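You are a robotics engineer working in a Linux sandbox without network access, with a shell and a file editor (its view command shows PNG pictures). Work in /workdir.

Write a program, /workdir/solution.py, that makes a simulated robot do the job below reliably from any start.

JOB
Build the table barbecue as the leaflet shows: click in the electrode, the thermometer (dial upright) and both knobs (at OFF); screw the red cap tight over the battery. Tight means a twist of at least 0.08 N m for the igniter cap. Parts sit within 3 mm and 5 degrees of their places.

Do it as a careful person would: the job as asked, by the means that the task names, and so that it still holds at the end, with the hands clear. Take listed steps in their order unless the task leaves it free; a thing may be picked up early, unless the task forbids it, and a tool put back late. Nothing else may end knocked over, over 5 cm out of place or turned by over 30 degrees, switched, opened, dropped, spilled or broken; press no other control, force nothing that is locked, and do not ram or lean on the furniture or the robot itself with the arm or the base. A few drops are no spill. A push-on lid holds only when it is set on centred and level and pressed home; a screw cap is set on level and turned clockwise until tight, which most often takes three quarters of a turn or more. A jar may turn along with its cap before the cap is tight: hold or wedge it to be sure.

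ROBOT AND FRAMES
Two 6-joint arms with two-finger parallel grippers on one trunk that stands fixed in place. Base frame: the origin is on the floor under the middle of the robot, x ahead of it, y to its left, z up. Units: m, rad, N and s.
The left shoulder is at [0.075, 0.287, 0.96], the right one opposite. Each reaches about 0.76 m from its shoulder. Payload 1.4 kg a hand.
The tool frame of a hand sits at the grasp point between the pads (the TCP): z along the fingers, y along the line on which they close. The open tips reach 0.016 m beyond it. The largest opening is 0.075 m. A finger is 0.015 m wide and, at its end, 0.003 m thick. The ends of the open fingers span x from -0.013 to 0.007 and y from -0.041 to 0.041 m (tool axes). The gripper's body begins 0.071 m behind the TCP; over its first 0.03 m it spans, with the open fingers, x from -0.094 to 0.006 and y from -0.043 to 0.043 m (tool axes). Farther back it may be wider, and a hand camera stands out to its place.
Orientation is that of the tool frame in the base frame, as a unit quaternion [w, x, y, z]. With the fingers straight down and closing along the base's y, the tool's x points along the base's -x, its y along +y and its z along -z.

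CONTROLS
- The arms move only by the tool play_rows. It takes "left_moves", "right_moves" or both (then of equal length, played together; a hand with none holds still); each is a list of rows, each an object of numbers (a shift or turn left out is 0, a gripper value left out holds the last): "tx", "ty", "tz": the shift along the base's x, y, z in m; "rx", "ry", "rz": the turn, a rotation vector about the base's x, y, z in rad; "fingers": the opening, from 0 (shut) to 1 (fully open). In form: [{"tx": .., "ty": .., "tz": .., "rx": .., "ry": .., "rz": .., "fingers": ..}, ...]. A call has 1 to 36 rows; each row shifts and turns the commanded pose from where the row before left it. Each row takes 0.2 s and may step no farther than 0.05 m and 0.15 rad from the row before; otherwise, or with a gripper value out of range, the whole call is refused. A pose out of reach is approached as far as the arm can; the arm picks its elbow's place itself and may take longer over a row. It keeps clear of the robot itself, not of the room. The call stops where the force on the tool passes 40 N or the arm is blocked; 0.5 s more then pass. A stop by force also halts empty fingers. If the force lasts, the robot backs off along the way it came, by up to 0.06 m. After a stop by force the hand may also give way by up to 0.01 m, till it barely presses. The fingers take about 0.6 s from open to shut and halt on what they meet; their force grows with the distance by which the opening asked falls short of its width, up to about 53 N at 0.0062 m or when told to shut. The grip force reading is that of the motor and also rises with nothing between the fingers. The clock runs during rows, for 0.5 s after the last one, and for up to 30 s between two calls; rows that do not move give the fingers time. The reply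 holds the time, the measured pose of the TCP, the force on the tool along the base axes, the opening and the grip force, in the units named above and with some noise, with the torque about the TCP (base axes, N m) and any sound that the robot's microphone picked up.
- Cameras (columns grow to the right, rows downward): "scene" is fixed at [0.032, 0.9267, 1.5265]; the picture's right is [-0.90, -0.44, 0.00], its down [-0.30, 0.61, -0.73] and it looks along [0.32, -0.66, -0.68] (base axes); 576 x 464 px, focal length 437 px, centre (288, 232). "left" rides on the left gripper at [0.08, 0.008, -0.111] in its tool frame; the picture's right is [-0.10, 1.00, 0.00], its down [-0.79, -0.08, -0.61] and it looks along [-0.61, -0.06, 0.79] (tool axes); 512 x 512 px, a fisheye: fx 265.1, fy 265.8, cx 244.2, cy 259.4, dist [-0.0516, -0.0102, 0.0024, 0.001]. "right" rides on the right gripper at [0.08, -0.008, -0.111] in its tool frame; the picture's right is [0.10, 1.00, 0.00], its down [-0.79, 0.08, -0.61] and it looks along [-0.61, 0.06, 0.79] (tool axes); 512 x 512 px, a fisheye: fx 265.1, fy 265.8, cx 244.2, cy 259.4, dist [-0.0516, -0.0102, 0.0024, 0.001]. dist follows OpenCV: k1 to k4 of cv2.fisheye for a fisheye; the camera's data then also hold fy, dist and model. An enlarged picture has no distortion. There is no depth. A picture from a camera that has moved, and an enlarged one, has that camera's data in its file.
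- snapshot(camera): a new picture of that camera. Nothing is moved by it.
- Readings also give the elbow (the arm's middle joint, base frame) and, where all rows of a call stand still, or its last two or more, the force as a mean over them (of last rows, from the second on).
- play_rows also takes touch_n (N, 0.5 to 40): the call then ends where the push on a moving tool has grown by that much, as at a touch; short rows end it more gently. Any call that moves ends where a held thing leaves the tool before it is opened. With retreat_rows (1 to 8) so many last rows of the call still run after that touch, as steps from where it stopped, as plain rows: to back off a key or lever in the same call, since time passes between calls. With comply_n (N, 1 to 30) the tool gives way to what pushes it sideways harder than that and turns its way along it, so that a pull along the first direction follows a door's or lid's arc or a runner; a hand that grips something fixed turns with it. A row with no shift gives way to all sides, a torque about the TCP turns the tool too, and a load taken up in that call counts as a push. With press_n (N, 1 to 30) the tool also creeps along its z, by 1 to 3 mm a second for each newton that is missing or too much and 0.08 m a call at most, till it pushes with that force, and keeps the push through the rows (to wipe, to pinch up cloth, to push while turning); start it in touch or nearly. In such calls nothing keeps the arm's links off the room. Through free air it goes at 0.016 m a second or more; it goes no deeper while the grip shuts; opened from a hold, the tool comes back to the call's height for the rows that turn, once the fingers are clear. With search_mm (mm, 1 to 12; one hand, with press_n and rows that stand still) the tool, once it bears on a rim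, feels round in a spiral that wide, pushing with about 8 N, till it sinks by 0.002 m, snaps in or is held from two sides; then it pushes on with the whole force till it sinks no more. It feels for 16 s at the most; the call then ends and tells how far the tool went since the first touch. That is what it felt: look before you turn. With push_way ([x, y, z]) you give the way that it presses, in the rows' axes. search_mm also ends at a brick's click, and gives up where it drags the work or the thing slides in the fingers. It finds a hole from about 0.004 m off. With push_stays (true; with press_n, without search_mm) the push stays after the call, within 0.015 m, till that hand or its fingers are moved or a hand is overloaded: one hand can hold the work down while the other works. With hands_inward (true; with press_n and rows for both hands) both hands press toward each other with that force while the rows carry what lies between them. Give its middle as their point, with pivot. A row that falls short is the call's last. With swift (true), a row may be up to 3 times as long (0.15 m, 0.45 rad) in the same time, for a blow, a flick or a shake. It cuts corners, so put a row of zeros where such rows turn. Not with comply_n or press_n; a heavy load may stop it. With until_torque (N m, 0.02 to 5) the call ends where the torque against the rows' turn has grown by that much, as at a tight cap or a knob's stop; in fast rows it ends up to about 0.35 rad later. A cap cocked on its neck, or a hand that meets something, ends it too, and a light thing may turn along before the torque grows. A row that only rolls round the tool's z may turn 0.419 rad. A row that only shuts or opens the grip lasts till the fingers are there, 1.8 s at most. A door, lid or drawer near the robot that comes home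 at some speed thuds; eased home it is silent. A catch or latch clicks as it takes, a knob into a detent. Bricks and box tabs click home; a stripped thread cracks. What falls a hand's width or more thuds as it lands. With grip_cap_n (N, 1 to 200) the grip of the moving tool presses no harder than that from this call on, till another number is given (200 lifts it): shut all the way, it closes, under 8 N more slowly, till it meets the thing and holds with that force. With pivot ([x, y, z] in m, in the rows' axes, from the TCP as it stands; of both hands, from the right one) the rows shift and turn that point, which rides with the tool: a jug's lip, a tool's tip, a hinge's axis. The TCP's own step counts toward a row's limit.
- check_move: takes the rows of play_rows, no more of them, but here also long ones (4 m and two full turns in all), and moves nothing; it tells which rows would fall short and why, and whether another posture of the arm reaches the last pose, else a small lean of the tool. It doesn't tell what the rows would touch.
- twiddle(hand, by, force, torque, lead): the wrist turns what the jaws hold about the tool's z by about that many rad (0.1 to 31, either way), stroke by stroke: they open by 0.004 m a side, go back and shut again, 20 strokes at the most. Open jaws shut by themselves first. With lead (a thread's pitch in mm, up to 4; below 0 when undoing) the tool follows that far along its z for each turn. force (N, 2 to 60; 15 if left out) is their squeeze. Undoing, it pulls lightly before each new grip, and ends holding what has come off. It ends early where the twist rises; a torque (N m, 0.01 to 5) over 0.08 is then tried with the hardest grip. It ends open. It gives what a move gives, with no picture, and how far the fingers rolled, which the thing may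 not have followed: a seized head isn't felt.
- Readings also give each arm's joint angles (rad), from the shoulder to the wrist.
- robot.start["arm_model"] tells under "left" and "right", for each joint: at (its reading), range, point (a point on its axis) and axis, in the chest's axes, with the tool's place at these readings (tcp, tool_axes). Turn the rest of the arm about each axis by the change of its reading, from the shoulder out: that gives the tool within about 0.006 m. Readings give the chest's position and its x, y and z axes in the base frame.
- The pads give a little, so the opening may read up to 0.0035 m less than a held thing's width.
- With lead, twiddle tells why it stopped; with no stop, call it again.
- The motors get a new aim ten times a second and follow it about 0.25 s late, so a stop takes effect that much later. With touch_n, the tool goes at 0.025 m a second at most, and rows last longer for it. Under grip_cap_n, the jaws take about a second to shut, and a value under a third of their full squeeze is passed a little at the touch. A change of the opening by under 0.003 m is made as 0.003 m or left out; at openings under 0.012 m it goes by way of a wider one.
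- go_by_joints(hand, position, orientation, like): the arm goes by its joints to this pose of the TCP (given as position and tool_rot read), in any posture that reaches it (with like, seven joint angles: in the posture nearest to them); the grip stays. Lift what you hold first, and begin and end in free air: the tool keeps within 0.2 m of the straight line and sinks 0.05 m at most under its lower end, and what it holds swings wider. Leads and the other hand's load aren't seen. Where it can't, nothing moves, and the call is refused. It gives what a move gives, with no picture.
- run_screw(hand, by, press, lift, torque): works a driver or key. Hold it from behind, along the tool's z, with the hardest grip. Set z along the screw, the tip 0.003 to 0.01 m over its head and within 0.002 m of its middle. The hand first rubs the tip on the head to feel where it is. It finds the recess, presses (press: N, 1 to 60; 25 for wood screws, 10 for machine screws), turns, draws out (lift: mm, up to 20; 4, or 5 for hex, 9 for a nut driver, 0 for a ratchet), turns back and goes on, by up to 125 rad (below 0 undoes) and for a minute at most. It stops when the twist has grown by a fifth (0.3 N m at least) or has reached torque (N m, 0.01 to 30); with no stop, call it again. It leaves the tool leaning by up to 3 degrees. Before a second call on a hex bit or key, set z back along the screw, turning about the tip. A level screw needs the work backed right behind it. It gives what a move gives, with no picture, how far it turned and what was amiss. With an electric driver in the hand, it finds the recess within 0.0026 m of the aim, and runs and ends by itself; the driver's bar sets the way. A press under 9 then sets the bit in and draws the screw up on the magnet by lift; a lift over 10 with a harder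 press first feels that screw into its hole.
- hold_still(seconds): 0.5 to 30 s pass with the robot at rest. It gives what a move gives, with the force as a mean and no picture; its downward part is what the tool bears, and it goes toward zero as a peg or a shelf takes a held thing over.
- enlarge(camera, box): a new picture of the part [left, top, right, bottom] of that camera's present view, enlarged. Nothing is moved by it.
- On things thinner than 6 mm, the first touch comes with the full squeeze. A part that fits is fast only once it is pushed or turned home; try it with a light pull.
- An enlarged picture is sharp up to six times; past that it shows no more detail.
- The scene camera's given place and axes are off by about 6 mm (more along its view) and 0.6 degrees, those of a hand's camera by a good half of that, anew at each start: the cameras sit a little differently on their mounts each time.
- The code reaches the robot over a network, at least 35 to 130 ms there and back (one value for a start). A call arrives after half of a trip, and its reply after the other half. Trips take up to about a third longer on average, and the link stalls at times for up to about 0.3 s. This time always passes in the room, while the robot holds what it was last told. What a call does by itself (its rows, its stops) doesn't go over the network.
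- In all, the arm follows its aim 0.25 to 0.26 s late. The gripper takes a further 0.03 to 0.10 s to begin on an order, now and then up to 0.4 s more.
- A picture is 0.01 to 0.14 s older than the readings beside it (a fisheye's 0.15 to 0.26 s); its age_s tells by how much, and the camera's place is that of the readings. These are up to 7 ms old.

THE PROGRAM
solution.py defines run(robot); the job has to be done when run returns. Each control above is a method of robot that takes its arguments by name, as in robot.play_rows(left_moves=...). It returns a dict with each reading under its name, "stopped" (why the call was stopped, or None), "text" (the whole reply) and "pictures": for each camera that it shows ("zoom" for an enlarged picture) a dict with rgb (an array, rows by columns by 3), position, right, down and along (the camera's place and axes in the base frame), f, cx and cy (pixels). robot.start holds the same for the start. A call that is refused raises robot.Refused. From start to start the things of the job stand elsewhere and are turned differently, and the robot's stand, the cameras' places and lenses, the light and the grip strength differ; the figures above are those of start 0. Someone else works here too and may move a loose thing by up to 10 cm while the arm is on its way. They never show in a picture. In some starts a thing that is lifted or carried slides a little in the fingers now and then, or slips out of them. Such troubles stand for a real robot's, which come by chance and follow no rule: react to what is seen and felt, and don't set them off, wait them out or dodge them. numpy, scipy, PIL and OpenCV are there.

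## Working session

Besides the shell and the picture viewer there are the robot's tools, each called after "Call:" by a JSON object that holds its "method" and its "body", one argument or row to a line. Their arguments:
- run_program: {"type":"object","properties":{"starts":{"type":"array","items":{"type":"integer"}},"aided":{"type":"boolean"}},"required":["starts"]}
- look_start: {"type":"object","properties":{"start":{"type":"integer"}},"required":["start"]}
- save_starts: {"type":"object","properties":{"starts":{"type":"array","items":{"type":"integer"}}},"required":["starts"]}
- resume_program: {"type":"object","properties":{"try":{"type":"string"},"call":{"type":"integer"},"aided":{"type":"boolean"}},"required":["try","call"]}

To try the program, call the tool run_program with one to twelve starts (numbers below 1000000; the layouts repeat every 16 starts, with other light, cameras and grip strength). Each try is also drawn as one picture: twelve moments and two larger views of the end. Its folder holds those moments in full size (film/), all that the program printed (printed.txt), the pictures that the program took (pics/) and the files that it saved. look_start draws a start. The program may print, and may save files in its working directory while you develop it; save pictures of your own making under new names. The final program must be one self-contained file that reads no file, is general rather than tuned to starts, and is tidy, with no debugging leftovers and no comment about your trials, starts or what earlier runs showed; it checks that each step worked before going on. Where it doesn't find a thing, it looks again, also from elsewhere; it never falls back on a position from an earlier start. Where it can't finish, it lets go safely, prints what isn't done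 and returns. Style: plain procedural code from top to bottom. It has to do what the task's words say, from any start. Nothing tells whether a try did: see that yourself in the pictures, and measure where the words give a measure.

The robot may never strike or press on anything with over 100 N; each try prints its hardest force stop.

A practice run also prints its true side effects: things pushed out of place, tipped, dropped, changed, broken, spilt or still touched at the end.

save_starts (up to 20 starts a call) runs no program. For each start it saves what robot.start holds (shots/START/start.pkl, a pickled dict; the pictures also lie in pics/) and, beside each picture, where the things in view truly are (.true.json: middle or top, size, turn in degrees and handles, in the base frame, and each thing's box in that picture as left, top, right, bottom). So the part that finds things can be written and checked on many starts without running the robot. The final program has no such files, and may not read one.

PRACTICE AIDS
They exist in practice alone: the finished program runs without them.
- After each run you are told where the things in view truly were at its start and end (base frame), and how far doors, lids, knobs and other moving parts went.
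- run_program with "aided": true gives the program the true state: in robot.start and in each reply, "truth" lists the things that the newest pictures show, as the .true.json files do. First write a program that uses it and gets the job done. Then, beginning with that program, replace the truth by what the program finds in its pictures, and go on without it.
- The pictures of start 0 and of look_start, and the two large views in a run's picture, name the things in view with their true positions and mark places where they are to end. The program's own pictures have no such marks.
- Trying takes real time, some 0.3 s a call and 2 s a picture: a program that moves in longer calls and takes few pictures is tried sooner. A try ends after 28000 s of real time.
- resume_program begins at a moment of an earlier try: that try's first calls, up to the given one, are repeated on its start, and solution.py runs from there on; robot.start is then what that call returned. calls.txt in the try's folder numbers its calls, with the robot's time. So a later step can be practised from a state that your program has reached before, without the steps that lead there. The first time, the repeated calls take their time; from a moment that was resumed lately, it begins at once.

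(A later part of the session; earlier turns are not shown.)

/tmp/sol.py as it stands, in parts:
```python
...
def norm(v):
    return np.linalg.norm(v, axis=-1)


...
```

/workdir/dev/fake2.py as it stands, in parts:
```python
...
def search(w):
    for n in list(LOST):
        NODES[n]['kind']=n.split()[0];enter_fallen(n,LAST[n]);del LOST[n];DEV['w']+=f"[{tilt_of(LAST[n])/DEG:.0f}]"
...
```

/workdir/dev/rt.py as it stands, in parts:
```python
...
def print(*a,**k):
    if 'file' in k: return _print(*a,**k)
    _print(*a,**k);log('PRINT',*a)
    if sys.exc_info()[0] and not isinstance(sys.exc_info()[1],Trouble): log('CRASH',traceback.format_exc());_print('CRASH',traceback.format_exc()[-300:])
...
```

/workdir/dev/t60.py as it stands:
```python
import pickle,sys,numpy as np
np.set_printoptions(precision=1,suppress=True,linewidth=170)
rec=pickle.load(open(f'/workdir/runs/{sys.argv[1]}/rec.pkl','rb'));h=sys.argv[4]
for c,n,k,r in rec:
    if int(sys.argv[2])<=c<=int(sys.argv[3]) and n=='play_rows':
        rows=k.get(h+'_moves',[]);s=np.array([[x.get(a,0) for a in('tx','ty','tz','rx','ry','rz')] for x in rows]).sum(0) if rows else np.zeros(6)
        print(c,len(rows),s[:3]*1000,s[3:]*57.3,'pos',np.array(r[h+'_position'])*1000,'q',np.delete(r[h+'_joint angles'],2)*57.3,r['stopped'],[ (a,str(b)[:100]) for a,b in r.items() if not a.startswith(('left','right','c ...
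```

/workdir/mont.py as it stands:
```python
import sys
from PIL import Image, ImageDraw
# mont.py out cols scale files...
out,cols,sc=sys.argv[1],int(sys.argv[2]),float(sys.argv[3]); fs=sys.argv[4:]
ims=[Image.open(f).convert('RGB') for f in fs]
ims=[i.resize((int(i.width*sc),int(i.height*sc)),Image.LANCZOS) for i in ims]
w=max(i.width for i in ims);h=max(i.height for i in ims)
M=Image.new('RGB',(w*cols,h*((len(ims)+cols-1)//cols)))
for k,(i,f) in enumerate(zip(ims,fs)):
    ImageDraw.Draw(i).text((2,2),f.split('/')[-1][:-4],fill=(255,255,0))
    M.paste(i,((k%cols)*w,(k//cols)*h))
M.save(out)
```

```bash
cd /workdir && cat > dev/track.py <<'E'
# track.py RUN word : true places of a thing over the pictures
import sys,glob,pickle,numpy as np
last=None
for f in sorted(glob.glob(glob.glob(f'/workdir/runs/{sys.argv[1]}*')[0]+'/ov/[0-9]*.pkl')):
    l,_=pickle.load(open(f,'rb'));c=[(t['centre'],t.get('yaw'),t.get('tilt')) for t in l['truth'] if sys.argv[2] in str(t.get('name',t))]
    if c and c!=last: print(f[-8:-4],l['hand'][0],c);last=c
    elif c: seen=f[-8:-4]
E
python dev/track.py 049_start63 thermo; W=200 ./lg 049_start63 0 600 | grep -E 'see thermo|TAKE|TRAVEL' | cut -c1-100 | sed -n 14,75p
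```

```text
0007 l [([0.348, -0.157, 0.758], 6.0, 0)]
0222 r [([0.327, -0.072, 0.758], 32.0, 180)]
0586 r [([0.332, -0.078, 0.758], 32.0, 180)]
 64 136 TAKE electrode left cost 3.4
 64 136 TRAVEL left [300. -54. 790.] tilt 20
 64 136 TRAVEL right [230. -490. 890.] tilt 0
 82 168 TRAVEL left [369. 308. 882.] tilt 70
 104 211 TAKE electrode left cost 0.0
 104 211 TRAVEL left [380. 314. 889.] tilt 0
 119 230 TRAVEL left [508. 263. 921.] tilt 1
 144 273 TAKE cup right cost 6.4
 144 273 TRAVEL right [517. -117. 797.] tilt 20
 144 273 TRAVEL left [220. 480. 970.] tilt 0
 154 296 TRAVEL right [520. -121. 942.] tilt 23
 156 303 TRAVEL right [512. -104. 910.] tilt 11
 159 307 TRAVEL right [557. -88. 936.] tilt 29
 161 313 TRAVEL right [541. -114. 908.] tilt 23
 164 317 TRAVEL right [545. 42. 1008.] tilt 46
 167 329 TRAVEL right [563. -110. 1021.] tilt 34
 170 339 TRAVEL left [472. 195. 956.] tilt 6
 170 339 TRAVEL right [230. -490. 890.] tilt 0
 174 358 TRAVEL left [486. 149. 918.] tilt 6
 176 362 TRAVEL left [355. 53. 954.] tilt 0
 179 365 TAKE cup left cost 1.3
 179 365 TRAVEL left [278. 127. 794.] tilt 20
 193 384 TRAVEL left [506. 209. 925.] tilt 20
 218 421 TAKE burner 1 right cost 3.4
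 218 421 TRAVEL right [388. -41. 788.] tilt 10
 218 421 TRAVEL left [220. 480. 970.] tilt 0
 233 449 TRAVEL right [389. -22. 787.] tilt 9
 247 467 TAKE burner 1 left cost 1.3
 247 467 TRAVEL left [384. -31. 788.] tilt 10
 247 467 TRAVEL right [230. -490. 890.] tilt 0
 262 490 TRAVEL left [496. 130. 918.] tilt 10
 295 533 TAKE burner 2 right cost 3.2
 295 533 TRAVEL right [565. -237. 788.] tilt 15
 295 533 TRAVEL left [220. 480. 970.] tilt 0
 312 560 TRAVEL right [389. -22. 787.] tilt 14
 328 582 TAKE burner 2 left cost 1.1
 328 582 TRAVEL left [385. -29. 788.] tilt 5
 328 582 TRAVEL right [230. -490. 890.] tilt 0
 344 606 TRAVEL left [496. 290. 916.] tilt 5
 387 660 TAKE tent 3 left cost 0.6
 387 660 TRAVEL left [555. 6. 788.] tilt 30
 403 681 TRAVEL left [504. 210. 917.] tilt 30
 408 690 TRAVEL left [524. 26. 906.] tilt 29
 411 692 TRAVEL left [521. 113. 929.] tilt 23
 414 708 TRAVEL left [490. -30. 955.] tilt 29
 417 724 TAKE tent 1 left cost 0.8
 417 724 TRAVEL left [520. -62. 787.] tilt 40
 432 772 TRAVEL left [489. 210. 915.] tilt 40
 462 811 TAKE tent 3 left cost 4.0
 462 811 TRAVEL left [530. 8. 788.] tilt 20
 475 829 TRAVEL left [478. 130. 916.] tilt 20
 556 926 TAKE tent 2 right cost 4.3
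 556 926 TRAVEL right [545. -139. 788.] tilt 15
 556 926 TRAVEL left [220. 480. 970.] tilt 0
 571 950 TRAVEL right [364. -46. 787.] tilt 15
 593 980 TRAVEL right [388. -12. 906.] tilt 0
 596 982 TAKE tent 2 left cost 1.9
 596 982 TRAVEL left [365. -45. 788.] tilt 5
 596 982 TRAVEL right [230. -490. 890.] tilt 0
```

```bash
cd /workdir && cat src/j_plan.py
```

```text
# ---------------------------------------------------------------- choosing hands and grips

NEVER = 1e3
REGRIP = 2.0
CHANCE = np.random.default_rng(0)


def seating(places, gate, home, twist, press=0, drop=0, rolls=(), narrows=()):
    """Where a part goes in its host's frame (mm); the height over that at which it is lined up and the height under
    which it has found its way in; how exactly it has to be turned; the force that clicks it home; how far it falls when
    it is let go, and by how much it may be rolled then; the heights of narrow places on its way down."""
    return dict(seats=[shift(*np.array(place) * MM) for place in places], gate=gate * MM, home=home * MM,
                twist=twist * DEG, press=press, drop=drop * MM, rolls=np.array(rolls) * DEG, narrows=np.array(narrows) * MM)


SEATS = {
    "electrode": seating([(-52, 0, 39.3)], 13.5, 5.5, 3, press=20),
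    "cup": seating([(0, 1.1, 29.5)], 12, 4, 0.7),
    "burner": seating([(80, 0, 41), (-80, 0, 41)], 14, 4, 0.5, rolls=(-10, -7, 7, 10), narrows=[36]),
    "tent": seating([(0, 0, 72), (80, 0, 72), (-80, 0, 72)], 29, 4, 0.5, rolls=(-10, -7, 7, 10)),
    "grate": seating([(-63, 0, 97.5), (63, 0, 97.5)], 24, 4, 0.4),
    "knob": seating([(-80, -122, 95.5), (80, -122, 95.5)], 17.5, 7, 0.8, press=20),
    "battery": seating([(0, -122, 60)], 38.5, 22, 3, drop=5),
    "cap": seating([(0, -122, 95)], 21, 8, 3),
    "hood": seating([(0, 0, 108)], 15, 4, 0.5),
    "thermometer": seating([(0, -38, 45)], 28, 20, 1, press=20),
}


def rule_of(name):
    return SEATS[NODES[name]["kind"]]


def host_of(name):
    return "hood" if name == "thermometer" else "firebox"


def alike(facts, T):
    """The poses in which a thing has the same shape as in T; a round thing on its side keeps its y axis level."""
    if facts["turns"] == ROUND and abs(T[2, 2]) < 0.9:
        level = np.arctan2(T[2, 1], T[2, 0])
        return np.array([T @ spin(level), T @ spin(level + np.pi)])
    return np.array([T @ spin(2 * np.pi * k / facts["turns"]) for k in range(facts["turns"])])


def standing(name):
    """A thing's pose, raised if it is believed to reach into the table."""
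    return raised(where(name), max(table_height() - carry(where(name), kind_of(name)["shell"]["dots"])[:, 2].min(), 0))


def lift_at(T):
    """How far a thing at this pose is raised straight up before it travels."""
    x, y, z = carry(inverse(where("firebox")), T[:3, 3])
    if abs(x) > 0.13 or abs(y) > 0.085:
        return 0.03
    return max(0.13 + 0.03 * (tilt_of(T) > 0.2) - z, 0.035 * (z > 0.12), 0.02)


def reach_costs(tools, lift):
    """For each hand, what it costs to hold its tool at each of these poses and lifted from it."""
    costs = []
    for hand in HANDS:
        low, high = joints_for(hand, tools), joints_for(hand, raised(tools, lift))
        room = np.minimum(arm_room(hand, low), arm_room(hand, high))
        cost = np.where(room > 0.05 - 0.03 * RIG["daring"], (np.maximum(0.25 - room, 0) / 0.14) ** 2, NEVER)
        fine = cost < NEVER
        if fine.any():
            dots = forearm_points(hand, high[fine])
            cost[fine] += crowding(clearance(dots, room_bodies(), 0.05) - 0.012, 0.03)
            cost[fine] += 3 * (clearance(dots[:, :3] + 0.1 * UP, room_bodies()) < 0.005)
        costs.append(cost)
    return np.array(costs)


def crowding(room, plenty):
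    return np.where(room > (0.6 - 2 * RIG["daring"]) * MM, 3 * (np.maximum(plenty - room, 0) / plenty) ** 2, NEVER)


def hand_crowding(tools, gap, bodies):
    """What it costs to have the hand at these poses, or a little over them, among these bodies."""
    dots = hand_at(gap)["shell"]["dots"]
    steps = np.array([tools, raised(tools, 0.012)])
    tips = dots[:, 2] > -0.03
    return (crowding(clearance(carry(steps, dots[tips]), bodies, 4 * MM).min(0), 4 * MM)
            + crowding(clearance(carry(steps, dots[~tips]), bodies, 10 * MM).min(0) - MM, 9 * MM))


def hold_costs(ways, widths, poses, bodies=None):
    """What it costs each hand to hold a thing in each way at each pose; without bodies, only the table is minded."""
    tools, floor = poses[None] @ ways[:, None], min(table_height(), poses[0, 2, 3])
    costs = np.zeros((2,) + tools.shape[:2])
    for width in np.unique(widths):
        same = widths == width
        hull = hand_at(width + 7 * MM)["hull"]
        heights = tools[same][..., 2, :3] @ hull.T + tools[same][..., 2, 3:] - floor
        costs[:, same] = np.where(heights.min(-1) > (0.5 - 3 * RIG["daring"]) * MM,
                                  crowding(heights[..., hull[:, 2] < -0.03].min(-1) - MM, 9 * MM), NEVER)
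        worth = same[:, None] & (costs[0] < NEVER)
        costs[:, worth] += reach_costs(tools[worth], lift_at(poses[0]))
        worth &= costs.min(0) < NEVER
        if bodies is not None and worth.any():
            costs[:, worth] += hand_crowding(tools[worth], width + 7 * MM, bodies)
    return costs


def resting(name):
    """The attitudes in which a thing is set down on the table, at every heading, each with its price."""
    facts = kind_of(name)
    return [(spin(yaw) @ rest, 0.0) for rest in facts["rests"] if rest[2, 2] > -0.9
            for yaw in np.arange(0, 360 / facts["turns"] if rest[2, 2] > 0.9 else 360, 15) * DEG]


def releases(name, way, width):
    """The attitudes in which a thing that is held in this way can be let go just over the table, the best first; the
    price counts how far it has to tip and to fall before it rests."""
    facts = kind_of(name)
    leans = np.radians(list(itertools.product(range(-90, 91, 10), range(-60, 61, 10))))
    tools = np.array([pose(rot_x(roll) @ pointing(0, pitch)) for pitch, roll in leans])
    poses = tools @ inverse(way)
    dots = carry(poses, facts["shell"]["dots"])
    lowest = dots[..., 2].min(1)
    floor = np.minimum(lowest, carry(tools, hand_at(width + 0.02)["hull"])[..., 2].min(1) - 4 * MM)
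    tip = np.min([abs(tilt_of(poses) - tilt_of(rest)) for rest in facts["rests"] if rest[2, 2] > -0.9], 0)
    prices = 4 * tip ** 2 + 150 * (lowest - floor) + 0.5 * norm(leans) ** 2
    return [(shift(*-dots[k].mean(0)[:2], -floor[k]) @ poses[k], prices[k]) for k in prices.argsort()]


def spare_spots(name, attitudes, most=6, apart=0.045):
    """Free poses where a thing can be set down in these attitudes, as (host, pose in it, price)."""
    grid = np.array([(x, y, 0) for x in np.arange(0.24, 0.56, 0.025) for y in np.arange(-0.22, 0.6, 0.025)])
    grid = grid[within_table(grid) > 0.01]
    favourite = (0.4, 0.5, 0) if name == "hood" else (0.36, 0, 0)
    bodies, spots, dots = obstacles(name), [], kind_of(name)["shell"]["dots"][::3]
    for attitude, extra in attitudes:
        poses = np.array([shift(*point) @ attitude for point in grid])
        points = carry(where("table") @ poses, dots)
        plenty = 0.07 if extra else 0.04
        room = np.minimum(clearance(points, bodies, plenty), within_table(points).min(1) + 0.025 * (not extra))
        price = extra + 2 * (1 - room / plenty) ** 2 + (norm(grid - favourite) / 0.25) ** 2 + NEVER * (room < 0.01)
        for _ in range(most):
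            best = price.argmin()
            if price[best] < NEVER:
                spots.append(("table", poses[best], price[best]))
            price = np.where(norm(grid - grid[best]) < apart, NEVER, price)
    if name == "electrode":
        spots += [("firebox", shift(x * MM, -0.13, 0.095), 0.0) for x in (-108, -45, 45, 108)]
    return spots


def seat_stop(name, seat, ways, widths, bodies):
    """The poses in which a part can be let go at its seat, and what it costs to hold it there in each way."""
    facts, rule, host = kind_of(name), rule_of(name), host_of(name)
    poses = alike(facts, raised(seat, rule["drop"]))
    costs = hold_costs(ways, widths, where(host) @ poses, bodies)
    for roll in rule["rolls"] if costs.min() > 2 * REGRIP else ():
        rolled = alike(facts, raised(seat @ pose(rot_y(roll)), facts["shell"]["high"][0] * abs(roll)))
        poses = np.vstack([poses, rolled])
        costs = np.dstack([costs, hold_costs(ways, widths, where(host) @ rolled, bodies) + (roll / 0.1) ** 2])
    if name == "cap":
        costs[:, tilt_of(ways) < np.pi - 4 * DEG] = NEVER
    if name == "thermometer":
        slant = np.arccos(unit(carry(ways, ARMS["left"]["mount"][:3, 3]) - 0.036 * UP)[:, 2])
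        costs += np.minimum((np.maximum(slant - 66 * DEG, 0) / (4 * DEG)) ** 2, 20)[:, None]
    return dict(host=host, poses=poses, costs=costs, price=0.0, exact=True)


def present_way(name):
    """The way in which a thing is held, drawn back a little: it may drop that far when it is let go."""
    return inverse(NODES[name]["T"])[None] @ shift(0, 0, -3 * MM)


def plan_move(name, seat):
    """Chooses the hand, the way to hold the thing and where to take it: to its seat, or to a spot for a new grip."""
    facts, held, bodies = kind_of(name), holder_of(name), obstacles(name)
    ways, points, widths, own = facts["tools"], facts["points"], facts["widths"], facts["costs"] + facts["shunned"]
    if held:
        node = NODES[name]
        ways, points = np.vstack([ways, present_way(name)]), np.vstack([points, node["point"]])
        widths, own = np.r_[widths, node["width"]], np.c_[own, [NEVER, NEVER]]
        starts, first = standing(name)[None], np.full((2, len(ways), 1), NEVER)
        first[HANDS.index(held), -1] = 0
    else:
        starts = alike(facts, standing(name))
        first = hold_costs(ways, widths, starts, bodies) + own[..., None]
    stops = [seat_stop(name, seat, ways, widths, bodies)]

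    def best_way():
        """The cheapest chain of grips: its cost, its first hand and way, and its stops."""
        at = np.array([stop["costs"].min(2).ravel() for stop in stops])
        onward = np.r_[0, np.full(len(stops) - 1, NEVER)]
        for _ in range(2 * (len(stops) > 1)):
            leaving = at + own.ravel() + (at + onward[:, None]).min(0)
            onward[1:] = leaving.min(1)[1:] + [stop["price"] + REGRIP for stop in stops[1:]]
        total = at + onward[:, None] + first.min(2).ravel()
        stop, grip = np.unravel_index(total.argmin(), total.shape)
        chain = [stop]
        while chain[-1] and len(chain) < 3:
            chain.append((at + onward[:, None])[:, leaving[chain[-1]].argmin()].argmin())
        return total.min(), divmod(grip, len(ways)), [stops[k] for k in chain]

    cost, (side, way), chain = best_way()
    if cost > REGRIP + 1 and first.min() < NEVER and stops[0]["costs"].min() < NEVER:
        for host, T, price in spare_spots(name, resting(name)):
            poses = alike(facts, T)
            stops.append(dict(host=host, poses=poses, costs=hold_costs(ways, widths, where(host) @ poses), price=price,
                              exact=False))
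        for _ in range(80):
            cost, (side, way), chain = best_way()
            if cost >= NEVER or all(stop["exact"] for stop in chain):
                break
            for stop in chain:
                if not stop["exact"]:
                    stop.update(exact=True, costs=hold_costs(ways, widths, where(stop["host"]) @ stop["poses"], bodies))
    turns, seated = inverse(standing(name)) @ starts, chain[0] is stops[0]
    ends = chain[0]["poses"][None] @ inverse(turns)[:, None]
    pairs = first[side, way][:, None] + chain[0]["costs"][side, way]
    if seated and name == "thermometer":
        pairs += 2 * np.arccos(np.clip(ends[..., 0, 0], -1, 1)) ** 0.5
    start, end = np.unravel_index(pairs.argmin(), pairs.shape)
    return dict(hand=HANDS[side], tool=turns[start] @ ways[way], point=carry(turns[start], points[way]), width=widths[way],
                way=way, cost=cost, cramped=first.min(), host=chain[0]["host"], pose=ends[start, end], seated=seated)


def plan_rest(name):
    """The host and the pose in it of the handiest free spot for a held thing; the one that it came from may do.

    Where the grip does not allow it to be set down squarely, it is to be let go askew."""
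    node, side = NODES[name], HANDS.index(holder_of(name))
    way, width = present_way(name), np.array([node["width"]])
    turns = [spin(a) for a in np.linspace(0, 2 * np.pi, kind_of(name)["turns"], False)]
    for squarely in (True, False):
        if squarely:
            spots = [(host, T @ turn, price) for host, T, price in spare_spots(name, resting(name), 40, 0.02) for turn in turns]
            spots += node["origin"]
        else:
            spots = spare_spots(name, [(spin(yaw) @ T, price + 1) for T, price in releases(name, way[0], node["width"])[:20]
                                       for yaw in np.arange(0, 360, 30) * DEG], 8)
        poses = np.array([where(host) @ T for host, T, _ in spots] + [np.eye(4)])
        prices = np.array([price for _, _, price in spots] + [NEVER])
        some = np.argsort(hold_costs(way, width, poses)[side, 0] + prices)[:400]
        costs = hold_costs(way, width, poses[some], obstacles(name))[side, 0] + prices[some]
        if costs.min() < NEVER:
            return spots[some[costs.argmin()]][:2]
    raise Trouble("there is no place to set it down")


def plan_fetch(name):
    """A pinch on a thing that lies askew, from which it can be let go as nearly upright as may be."""
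    R, ways = where(name)[:3, :3], []
    across = [UP] if abs(R[2, 2]) < 0.97 else [rot_z(a)[0] for a in np.arange(0, 180, 30) * DEG]
    for points, axis, width, overlap in PINCHES.get(NODES[name]["kind"], ()):
        for jaws in unit(np.cross(R[:, 2], across)) if axis is None else [R[:, axis]]:
            if abs(jaws[2]) > 0.8:
                continue
            up = unit(UP - jaws[2] * jaws)
            frame = pose(R.T @ np.c_[np.cross(jaws, up), jaws, up])
            ways += [(shift(*np.array(point) * MM) @ frame @ tool, np.array(point) * MM, gap, cost) for point, extra in points
                     for tool, _, gap, cost in grips([((0, 0, 0), extra)], ALONG, range(-40, 61, 10), overlap, width)]
    if not ways:
        return dict(cost=NEVER)
    tools, points, widths, own = map(np.array, zip(*ways))
    costs = hold_costs(tools, widths, standing(name)[None], obstacles(name))[..., 0] + own + 0.7 * CHANCE.random(len(own))
    for way in np.flatnonzero(costs.min(0) < NEVER):
        costs[:, way] += releases(name, tools[way], widths[way])[0][1]
    side, way = np.unravel_index(costs.argmin(), costs.shape)
    return dict(hand=HANDS[side], tool=tools[way], point=points[way], width=widths[way], cost=costs.min())


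def slides(name, bodies):
    """Shifts over the table for a thing, each after the cost of taking it from there, the best first."""
    facts, T, found = kind_of(name), where(name), []
    dots = carry(T, facts["shell"]["dots"])
    tight = min(clearance(dots, bodies) - MM, 4 * MM)
    for heading in yaw_of(T) + np.radians(range(0, 360, 45 if is_round(NODES[name]["kind"]) else 90)):
        for far in (0.015, 0.025, 0.04, 0.06, 0.085, 0.11):
            move = far * rot_z(heading)[:, 0]
            if clearance(dots + move, bodies) < tight or within_table(dots + move).min() < 0:
                break
            costs = hold_costs(facts["tools"], facts["widths"], alike(facts, shift(*move) @ T), bodies) + facts["costs"][:, None]
            found.append((20 * far + min(costs.min(), 30 - 200 * clearance(dots + move, bodies, 0.05)), move))
    return sorted(found, key=lambda slide: slide[0])


def finger_spots(name, way):
    """Where the shut fingertips can be set to slide a thing this way: behind it, or pressed on it."""
    middle = middle_of(name) * (1, 1, 0) + table_height() * UP
    reach = ((carry(where(name), kind_of(name)["shell"]["dots"]) - middle) @ way).max()
    spots = [(middle - (reach + back) * way + 4 * MM * UP, False) for back in (7 * MM, 12 * MM, 18 * MM)]
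    if NODES[name]["kind"] == "tent" and reach < 0.04:
        spots.append((middle - 4 * MM * way + 20 * MM * UP, True))
    return spots + [(middle + (reach - 0.017) * way + 3 * MM * UP, True)] * (name == "cup")


def plan_push(name):
    """How the shut fingers can slide a thing to where it is easier to take; they come and go along their own length."""
    bodies, best, hand = obstacles(name), dict(cost=NEVER), hand_at(0.0)
    turns = np.array([pose(rot_z(yaw) @ rot_x(roll) @ pointing(0, pitch)) for yaw, roll, pitch in np.radians(list(
        itertools.product(range(0, 360, 30), (0, -22, 22, -45, 45), (-25, 0, 25, 45))))])
    lowest = hand["hull"][(turns[:, 2, :3] @ hand["hull"].T).argmin(1)]
    turns = np.array([T @ shift(*-tip) for T, tip in zip(turns, lowest) if tip[2] > 0])
    for after, move in slides(name, bodies)[:12]:
        for spot, pressed in finger_spots(name, unit(move)) if after < best["cost"] else ():
            starts = shift(*spot) @ turns
            slack = clearance(carry(starts, hand["shell"]["dots"]), [(kind_of(name)["shell"], where(name))], 0.02)
            ends = np.array([shift(*move + max(gap, 0) * unit(move)) @ T for T, gap in zip(starts, slack)])
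            stations = np.array([starts @ shift(0, 0, -0.04), starts, (starts + ends) / 2, ends, ends @ shift(0, 0, -0.04)])
            costs = reach_costs(stations[[0, 1, 3, 4]], 0).max(1) + 2 * (np.pi - tilt_of(starts)) ** 2
            costs += 20 * RIG["daring"] * CHANCE.random(costs.shape)
            worth = (costs.min(0) < NEVER) & (pressed | (slack > 3 * MM))
            if worth.any():
                costs[:, worth] += crowding(clearance(carry(stations[:, worth], hand["shell"]["dots"]), bodies).min(0) - MM, 9 * MM)
                side, k = np.unravel_index(np.where(worth, costs, NEVER).argmin(), costs.shape)
                if costs[side, k] < NEVER and after + 0.2 * costs[side, k] + pressed < best["cost"]:
                    best = dict(cost=after + 0.2 * costs[side, k] + pressed, hand=HANDS[side], pressed=pressed, move=move,
                                tools=inverse(where(name)) @ stations[[1, 3], k])
    return best
```

```bash
cd /workdir && cat > dev/moved.py <<'E'
# things that changed their place on the table while not in a hand; what the arms were going for meanwhile
import sys,glob,pickle,re,numpy as np
for d in sorted(sum([glob.glob(f'/workdir/runs/{a}*') for a in sys.argv[1:]],[])):
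    takes=[(int(l.split()[0]),' '.join(l.split()[2:5])) for l in open(d+'/log.txt') if re.search(r' (TAKE|PUSH_ASIDE|SET_DOWN|FEED_IN) ',l)]
    known={}
    for f in sorted(glob.glob(d+'/ov/[0-9]*.pkl')):
        l,st=pickle.load(open(f,'rb'));n=int(f[-8:-4]);N=pickle.loads(st)['NODES']
        held=[v.get('kind') for v in N.values() if v.get('parent') in('left','right')]
        groups={}
        for t in l['truth']:
            if 'centre' in t: groups.setdefault(t['name'],[]).append(np.array(t['centre']))
        for k,cs in groups.items():
            for c in cs:
                old=known.setdefault(k,[]);m=[o for o in old if np.linalg.norm(o[0]-c)<.012]
                if m: m[0][0]=c;m[0][1]=n;continue
                lastact=[t for t in takes if t[0]<=n][-1:] 
                if n>70 and c[2]<.8 and not any(h and h[:4] in k for h in held) and old:
                    o=min(old,key=lambda o:np.linalg.norm(o[0]-c))
                    if np.linalg.norm(o[0]-c)<.11 and not any(k[-4:] in t[1] or t[1].split()[1][:4] in k for t in takes if o[1]-25<=t[0]<=n and 'TAKE' not in t[1]):
                        print(d[-11:],k,o[0][:2]*1000,'->',c[:2]*1000,'calls',o[1],n,[t for t in takes if o[1]-1<=t[0]<=n][-4:])
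                old.append([c,n])
E
python dev/moved.py 04 2>&1 | cut -c1-230 | head -50; cat src/h_sight.py | sed -n 60,164p
```

```text
040_start35 foil grease cup [343.  78.] -> [365.   4.] calls 157 169 []
040_start35 igniter battery [375.  -3.] -> [368. -36.] calls 164 169 []
042_start38 barbecue firebox [407. 254.] -> [413. 265.] calls 1250 1254 []
042_start38 foil grease cup [438. 252.] -> [443. 263.] calls 1250 1254 []
042_start38 burner tube [434. 173.] -> [439. 184.] calls 1250 1254 []
042_start38 barbecue firebox [413. 265.] -> [419. 276.] calls 1275 1279 []
042_start38 foil grease cup [443. 263.] -> [449. 274.] calls 1275 1279 []
042_start38 burner tube [447. 344.] -> [452. 355.] calls 1275 1279 []
042_start38 burner tube [439. 184.] -> [445. 195.] calls 1275 1279 []
042_start38 spark electrode [446. 316.] -> [451. 327.] calls 1275 1279 []
042_start44 spark electrode [449. 322.] -> [450. 334.] calls 161 165 [(165, 'TAKE cup left')]
042_start44 foil grease cup [326.  51.] -> [272.  92.] calls 165 168 [(165, 'TAKE cup left')]
043_start48 flame tent [536. -68.] -> [614. -72.] calls 387 391 [(387, 'TAKE tent 1')]
043_start48 flame tent [614. -72.] -> [632. -73.] calls 391 392 []
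043_start49 spark electrode [490.  82.] -> [514. 159.] calls 70 86 [(86, 'TAKE electrode left')]
Traceback (most recent call last):
  File "/workdir/dev/moved.py", line 4, in <module>
    takes=[(int(l.split()[0]),' '.join(l.split()[2:5])) for l in open(d+'/log.txt') if re.search(r' (TAKE|PUSH_ASIDE|SET_DOWN|FEED_IN) ',l)]
                                                                 ~~~~^^^^^^^^^^^^^^
FileNotFoundError: [Errno 2] No such file or directory: '/workdir/runs/044_start49/log.txt'
            break
    return best


def wanderings(name, boldness):
    """The ways in which a thing may have moved unnoticed, each with the gain in score and the number of edge points
    that it takes to show it. A held thing swings between the pads more readily than it slides."""
    wander = NODES[name]["wander"] * boldness
    if holder_of(name):
        return [(1.5 * wander[:, 4:5], 0.05, 50), (wander, 0.11, 100 * (kind_of(name)["shell"]["high"][1] > 0.03))]
    return [(wander, 0.06 if NODES[name]["seat"] is None else 0.1, 0)]


def sunk(name, T):
    """Whether a seated thing at this pose would reach down into what it sits on."""
    node = NODES[name]
    return node["seat"] is not None and carry(inverse(where(node["parent"]) @ node["seat"]) @ T,
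                                              kind_of(name)["mesh"]["points"])[:, 2].min() < -1.8 * MM


def observe(name, lens, boldness=1.0, tries=5, least=0.45):
    """Corrects the belief by a thing in a picture; None if too little of it is in view, else whether it was there.

    Only a clearly better fit shows that the thing has wandered; then what was known of its pose is given up."""
    camera, turn = lens["hand"] + " camera", both(where(NODES[name]["parent"])[:3, :3])
    known, error = spread_against(name, camera), mesh_error(name, camera)
    cov = known @ known.T + error @ error.T
    result, wandered = sight(name, lens, where(name), root_of(cov), 1), None
    if result["count"] < 40:
        return None
    for wander, gain, count in wanderings(name, boldness) if result["score"] < 0.66 or tries > 9 else ():
        wide = sight(name, lens, where(name), root_of(cov + turn @ wander @ wander.T @ turn.T), tries, 0.58 if tries < 10 else 1)
        step = step_to(where(name), wide["T"])
        far = step @ wide["info"] @ np.linalg.solve(np.eye(6) + cov @ wide["info"], step) > 20
        if wide["score"] > result["score"] + (gain if far else 0.01) and wide["count"] > 0.6 * result["count"]:
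            if not far or wide["count"] > count and not sunk(name, wide["T"]):
                result, wandered = wide, wander if far else None
    if result["score"] < least * (0.8 if name == "hood" else 1):
        return False
    if wandered is not None:
        loosen(name, wandered)
    take_fit(name, camera, result, error)
    return True


def share_in_view(name, lens, meshes=None):
    """How much of a thing is in the picture and not behind these meshes, or else behind anything."""
    back, dots = inverse(where(lens["hand"] + " camera")), kind_of(name)["shell"]["dots"]
    X = carry(back @ where(name), dots[::1 + len(dots) // 60])
    depth = first_hits(unit(X), [(mesh, back @ T) for mesh, T in meshes or in_the_way(name)])[0]
    return np.mean(in_picture(lens, project(lens, X)) & (X[:, 2] > 0) & (depth > norm(X) - 5 * MM))


def take_bearings(lens):
    """Corrects the belief by the firebox; where that is not seen in its place, the arm's calibration is doubted.

    Tells whether it was there, or None if too little of it shows."""
    hand, camera = lens["hand"], lens["hand"] + " camera"
    share = share_in_view("firebox", lens) if things("firebox") else 0
    if share < 0.15:
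        return None
    if calibrated(hand):
        seen = observe("firebox", lens)
        if seen or share < 0.35:
            return seen or None
    kept, places = BELIEF["cov"].copy(), ARMS[hand]["places"][ZEROS]
    BELIEF["cov"][places, places] += (0.3 * ZERO_ERROR) ** 2
    loosen(camera, doubt(1, 1, 0.2, 0.2))
    if observe("firebox", lens, tries=16, least=0.5):
        return True
    BELIEF["cov"] = kept
    return False if share > 0.35 else None


def calibrated(hand):
    return bool(norm(spread_against("table", hand + " camera")[3:5]).max() < DEG)


def corners_of(name):
    body = kind_of(name)["shell"]
    return carry(where(name), np.stack(np.meshgrid(*zip(body["low"], body["high"])), -1).reshape(-1, 3))


def find_own_fingers(hand, lens):
    camera = hand + " camera"
    result = fit(lens, where(camera), solid(finger_pieces(ARMS[hand]["gap"])), where(hand),
                 spread_against(hand, camera), [(solid(WRIST_PIECES[:2]), where(hand))], 5)
    if result["score"] > 0.45:
        take_fit(hand, camera, result, doubt(0.3, 0.3, 0.3, 0.3))
    return result["score"]


def view_of(hand, point, turn=0.0, distances=(0.3, 0.26, 0.22, 0.34)):
    """A free pose of the tool from which its camera sees this point, as nearly from above as may be."""
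    bodies = obstacles() + [(SLAB, raised(where("table"), 0.11))]
    heading = np.arctan2(*(point - arm_base(hand))[1::-1]) + turn
    for pitch, distance in itertools.product(np.arange(0, 1, 0.1), distances):
        R = pointing(heading, pitch)
        T = pose(R, point - R @ (ARMS[hand]["mount"][:3, 3] + distance * GAZE))
        q = joints_for(hand, T)
        if arm_room(hand, q) > 0.12 and clearance(arm_dots(hand, [q]), bodies, 0.04)[0] > 0.03:
            return T
    raise Trouble("no view of it")
```

```bash
cd /workdir && python - <<'E'
import glob,pickle
for f in sorted(glob.glob('runs/049_start63/ov/[0-9]*.pkl')):
    n=int(f[-8:-4])
    if n>260: break
    l,_=pickle.load(open(f,'rb'));c=[(t['centre'],t.get('tilt')) for t in l['truth'] if 'thermo' in t['name']]
    if c: print(n,l['hand'][0],c,end='; ')
print()
rec=pickle.load(open('runs/049_start63/rec.pkl','rb'))
for c,n,k,r in rec:
    if c<260 and r.get('heard'): print(c,r['heard'])
E
W=200 ./lg 049_start63 0 260 | grep -E 'thermo' | cut -c1-140; ls runs/049_start63/film; python mont.py v/a.png 3 0.8 runs/049_start63/film/*0[0-2]*.png runs/049_start63/ov/0222.png runs/049_start63/ov/0575.png runs/049_start63/ov/0586.png
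```

```text
7 l [([0.348, -0.157, 0.758], 0)]; 8 l [([0.348, -0.157, 0.758], 0)]; 9 l [([0.348, -0.157, 0.758], 0)]; 10 l [([0.348, -0.157, 0.758], 0)]; 11 l [([0.348, -0.157, 0.758], 0)]; 12 l [([0.348, -0.157, 0.758], 0)]; 13 l [([0.348, -0.157, 0.758], 0)]; 14 l [([0.348, -0.157, 0.758], 0)]; 15 l [([0.348, -0.157, 0.758], 0)]; 16 l [([0.348, -0.157, 0.758], 0)]; 17 l [([0.348, -0.157, 0.758], 0)]; 18 l [([0.348, -0.157, 0.758], 0)]; 20 l [([0.348, -0.157, 0.758], 0)]; 21 l [([0.348, -0.157, 0.758], 0)]; 22 l [([0.348, -0.157, 0.758], 0)]; 23 l [([0.348, -0.157, 0.758], 0)]; 24 l [([0.348, -0.157, 0.758], 0)]; 26 l [([0.348, -0.157, 0.758], 0)]; 27 l [([0.348, -0.157, 0.758], 0)]; 28 l [([0.348, -0.157, 0.758], 0)]; 29 l [([0.348, -0.157, 0.758], 0)]; 30 l [([0.348, -0.157, 0.758], 0)]; 31 l [([0.348, -0.157, 0.758], 0)]; 32 l [([0.348, -0.157, 0.758], 0)]; 33 l [([0.348, -0.157, 0.758], 0)]; 34 l [([0.348, -0.157, 0.758], 0)]; 35 l [([0.348, -0.157, 0.758], 0)]; 36 l [([0.348, -0.157, 0.758], 0)]; 37 l [([0.348, -0.157, 0.758], 0)]; 38 l [([0.348, -0.157, 0.758], 0)]; 40 l [([0.348, -0.157, 0.758], 0)]; 41 l [([0.348, -0.157, 0.758], 0)]; 42 l [([0.348, -0.157, 0.758], 0)]; 43 l [([0.348, -0.157, 0.758], 0)]; 45 l [([0.348, -0.157, 0.758], 0)]; 46 l [([0.348, -0.157, 0.758], 0)]; 47 l [([0.348, -0.157, 0.758], 0)]; 56 r [([0.348, -0.157, 0.758], 0)]; 57 r [([0.348, -0.157, 0.758], 0)]; 59 r [([0.348, -0.157, 0.758], 0)]; 61 r [([0.348, -0.157, 0.758], 0)]; 62 r [([0.348, -0.157, 0.758], 0)]; 71 l [([0.348, -0.157, 0.758], 0)]; 72 l [([0.348, -0.157, 0.758], 0)]; 75 l [([0.348, -0.157, 0.758], 0)]; 82 l [([0.348, -0.157, 0.758], 0)]; 147 r [([0.348, -0.157, 0.758], 0)]; 148 r [([0.348, -0.157, 0.758], 0)]; 158 r [([0.348, -0.157, 0.758], 0)]; 159 r [([0.348, -0.157,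 0.758], 0)]; 174 l [([0.348, -0.157, 0.758], 0)]; 176 l [([0.348, -0.157, 0.758], 0)]; 178 l [([0.348, -0.157, 0.758], 0)]; 179 l [([0.348, -0.157, 0.758], 0)]; 182 l [([0.348, -0.157, 0.758], 0)]; 183 l [([0.348, -0.157, 0.758], 0)]; 185 l [([0.348, -0.157, 0.758], 0)]; 193 l [([0.348, -0.157, 0.758], 0)]; 222 r [([0.327, -0.072, 0.758], 180)]; 223 r [([0.327, -0.072, 0.758], 180)]; 225 r [([0.327, -0.072, 0.758], 180)]; 233 r [([0.327, -0.072, 0.758], 180)]; 235 r [([0.327, -0.072, 0.758], 180)]; 246 r [([0.327, -0.072, 0.758], 180)]; 247 r [([0.327, -0.072, 0.758], 180)]; 252 l [([0.327, -0.072, 0.758], 180)]; 253 l [([0.327, -0.072, 0.758], 180)]; 255 l [([0.327, -0.072, 0.758], 180)]; 
139 snap
 11 17 cand thermometer 7 W m 0.50 s 0.44 c 0.14 b 0.59 v 0.95 err 184 10
 12 17 marks thermometer 12 facing 0.90 peak 0.04 at 35
 12 17 marks thermometer 12 facing 0.55 peak 0.02 at -114
 12 17 marks thermometer 12 facing 0.34 peak 0.02 at -108
 12 17 marks thermometer 12 facing 0.00 peak 0.02 at 117
 12 17 cand thermometer 12 Z m 0.40 s 0.38 c 0.05 b 0.66 v 1.00 err 180 18
 12 17 cand thermometer 7 W m 0.66 s 0.71 c 0.11 b -0.32 v 0.82 err 161 48
 13 17 marks thermometer 13 facing -0.03 peak 0.03 at -112
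 13 17 marks thermometer 13 facing 0.05 peak 0.06 at 11
 13 17 cand thermometer 13 Z m 0.43 s 0.61 c -0.17 b -0.39 v 0.87 err 162 43
 13 17 cand thermometer 7 W m 0.62 s 0.59 c 0.09 b 0.35 v 0.97 err 158 46
 14 17 marks thermometer 14 facing 1.00 peak 0.05 at 152
 14 17 marks thermometer 14 facing 0.89 peak 0.04 at 116
 14 17 marks thermometer 14 facing 0.46 peak 0.03 at -111
 14 17 marks thermometer 14 facing 0.59 peak 0.02 at 29
 14 17 cand thermometer 14 Z m 0.39 s 0.39 c 0.01 b 0.43 v 1.00 err 155 40
 22 56 cand thermometer 20 W m 0.49 s 0.55 c -0.14 b 0.24 v 1.00 err 100 55
 23 56 marks thermometer 23 facing 0.04 peak 0.01 at -174
 23 56 marks thermometer 23 facing 0.44 peak 0.04 at -1
 23 56 cand thermometer 23 Z m 0.24 s 0.29 c -0.13 b 0.44 v 1.00 err 90 8
 23 56 cand thermometer 20 W m 0.63 s 0.68 c 0.39 b -0.69 v 0.95 err 371 91
 24 56 marks thermometer 24 facing 0.00 peak 0.01 at 102
 24 56 marks thermometer 24 facing -0.82 peak 0.07 at 137
 24 56 marks thermometer 24 facing -0.00 peak 0.01 at -4
 24 56 cand thermometer 24 Z m 0.45 s 0.58 c 0.31 b -0.84 v 1.00 err 373 90
 24 56 cand thermometer 20 W m 0.00 s 0.46 c 0.21 b -0.59 v 0.63 err 163 91
 33 72 cand thermometer 26 W m -0.09 s 0.24 c -0.66 b -0.21 v 0.88 err 69 5
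 33 72 cand thermometer 26 W m 0.62 s 0.58 c 0.09 b 0.63 v 0.94 err 76 47
 34 72 marks thermometer 34 facing 1.00 peak 0.03 at -32
 34 72 marks thermometer 34 facing 0.88 peak 0.03 at 35
 34 72 marks thermometer 34 facing 0.78 peak 0.02 at -139
 34 72 marks thermometer 34 facing 0.32 peak 0.04 at -12
 34 72 marks thermometer 34 facing 0.12 peak 0.03 at -174
 34 72 cand thermometer 34 Z m 0.33 s 0.31 c 0.06 b 0.62 v 0.83 err 67 54
 34 72 cand thermometer 26 W m 0.52 s 0.47 c 0.11 b 0.69 v 0.87 err 85 11
 35 72 marks thermometer 35 facing 0.86 peak 0.04 at 131
 35 72 marks thermometer 35 facing 0.30 peak 0.02 at -23
 35 72 marks thermometer 35 facing -0.03 peak 0.02 at -75
 35 72 marks thermometer 35 facing 0.38 peak 0.06 at 179
 35 72 cand thermometer 35 Z m 0.27 s 0.39 c -0.29 b 0.05 v 0.81 err 74 97
 35 72 cand thermometer 26 W m 0.58 s 0.56 c 0.04 b 0.65 v 0.88 err 73 46
 36 72 marks thermometer 36 facing 0.80 peak 0.01 at -54
 36 72 marks thermometer 36 facing 0.45 peak 0.02 at 59
 36 72 cand thermometer 36 Z m 0.27 s 0.30 c -0.08 b 0.70 v 0.99 err 74 53
 42 89 cand thermometer 40 W m 0.28 s 0.40 c -0.29 b 0.09 v 1.00 err 528 90
 42 89 cand thermometer 40 W m 0.53 s 0.59 c 0.15 b -0.39 v 1.00 err 704 102
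 43 89 marks thermometer 43 facing 0.00 peak 0.01 at 114
 43 89 cand thermometer 43 Z m 0.45 s 0.56 c 0.15 b -0.58 v 1.00 err 706 102
 43 89 cand thermometer 40 W m 0.36 s 0.41 c 0.17 b -0.39 v 1.00 err 781 94
 45 100 cand thermometer 45 W m 0.50 s 0.60 c -0.25 b -0.03 v 0.96 err 576 88
 46 100 marks thermometer 46 facing -0.05 peak 0.01 at 147
 46 100 marks thermometer 46 facing 0.00 peak 0.02 at 140
 46 100 marks thermometer 46 facing 0.56 peak 0.01 at -77
 46 100 marks thermometer 46 facing 0.44 peak 0.01 at 105
 46 100 cand thermometer 46 Z m 0.55 s 0.59 c -0.10 b 0.37 v 0.95 err 581 98
 46 100 cand thermometer 45 W m 0.41 s 0.52 c -0.28 b 0.11 v 0.91 err 553 83
 46 100 cand thermometer 45 W m 0.57 s 0.59 c -0.05 b 0.61 v 0.90 err 683 88
 47 100 marks thermometer 47 facing -0.00 peak 0.27 at -112
 47 100 cand thermometer 47 Z m 0.39 s 0.42 c -0.07 b 0.62 v 0.83 err 680 87
 52 114 cand thermometer 51 W m 0.00 s 0.38 c 0.23 b -0.38 v 0.49 err 877 92
 52 114 cand thermometer 51 W m 0.64 s 0.64 c -0.02 b 0.30 v 1.00 err 287 62
 53 114 marks thermometer 53 facing -0.00 peak 0.02 at -9
 53 114 marks thermometer 53 facing -0.20 peak 0.03 at 175
 53 114 marks thermometer 53 facing -0.30 peak 0.03 at 136
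 53 114 marks thermometer 53 facing 0.15 peak 0.02 at 82
 53 114 cand thermometer 53 Z m 0.56 s 0.55 c 0.02 b 0.27 v 1.00 err 287 62
 53 114 cand thermometer 51 W m 0.66 s 0.63 c 0.09 b 0.12 v 0.89 err 253 63
 54 114 marks thermometer 54 facing -0.00 peak 0.03 at -1
 54 114 marks thermometer 54 facing 0.26 peak 0.02 at -122
 54 114 cand thermometer 54 Z m 0.38 s 0.40 c -0.04 b 0.39 v 1.00 err 254 63
 56 124 cand thermometer 56 W m -0.03 s 0.27 c -0.74 b 0.47 v 0.81 err 79 2
 56 124 cand thermometer 56 W m 0.94 s 0.73 c 0.54 b 0.36 v 1.00 err 10 5
 57 124 marks thermometer 57 facing 0.94 peak 0.92 at 3
 57 124 marks thermometer 57 facing -0.90 peak 0.49 at 67
 57 124 marks thermometer 57 facing 0.41 peak 0.08 at 85
 57 124 cand thermometer 57 Z m 1.01 s 0.78 c 0.56 b 0.40 v 1.00 err 3 1
 61 132 see thermometer 61 W True 0.73 201 1.2 -0.2 -1.0 |0.1 -0.5 0.3
 64 136 FOUND firebox 2/1; hood 1/0; grate 1 2/0; tent 1 1/0; tent 2 1/0; burner 1 1/0; burner 2 2/0; cup 358/87; thermometer 3/0; knob 1 2/
00_0s.png
01_62s.png
02_108s.png
03_199s.png
04_327s.png
05_505s.png
06_758s.png
07_932s.png
08_1149s.png
09_1487s.png
10_1834s.png
11_2240s.png
```

```bash
cd /workdir && cat dev/t63.py | head -30; python dev/t60.py 049_start63 216 222 right | cut -c1-200
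```

```text
import sys
exec(open('/workdir/dev/rt.py').read())
describe_kinds()
def dense(gap,sp=1.5):
    f=finger_pieces(gap,0,3)+finger_pieces(gap,2,5)+finger_pieces(gap,4)
    return shell(f+WRIST_PIECES,sp)['dots']
for n in map(int,sys.argv[3:]):
    restore_ov(sys.argv[1],n);h=sys.argv[2];g=ARMS[h]['gap'];d=dense(g);T=where(h);b=obstacles()
    c=clearance(carry(T,d)[:,None],b);k=c.argmin()
    print(n,'dense',c[k]/MM,'tool',d[k]/MM,'box',carry(inverse(where('firebox'))@T,d[k])/MM,'sparse',clearance(carry(T,hand_at(g)['shell']['dots']),b)/MM, 'tcp',carry(inverse(where('firebox')),T[:3,3])/MM,'tilt',180-tilt_of(T)/DEG)
216 0 [0. 0. 0.] [0. 0. 0.] pos [ 229.6 -502.4  887.2] q [-49.4   9.3 115.7  52.6  89.7  -4.8] None []
219 0 [0. 0. 0.] [0. 0. 0.] pos [ 229.6 -502.4  886.9] q [-49.4   9.3 115.7  52.5  89.7  -4.8] None []
220 23 [155.  472.9 -84.1] [  3.3 -11.3 138.2] pos [384.1 -34.2 805.8] q [ 40.5  38.5  92.6  40.   81.2 -51.7] None []
221 4 [  3.   -0.4 -16.1] [-1.  -1.   0.6] pos [387.4 -31.5 790.1] q [ 40.7  40.7  92.9  37.2  81.5 -52.5] None []
```

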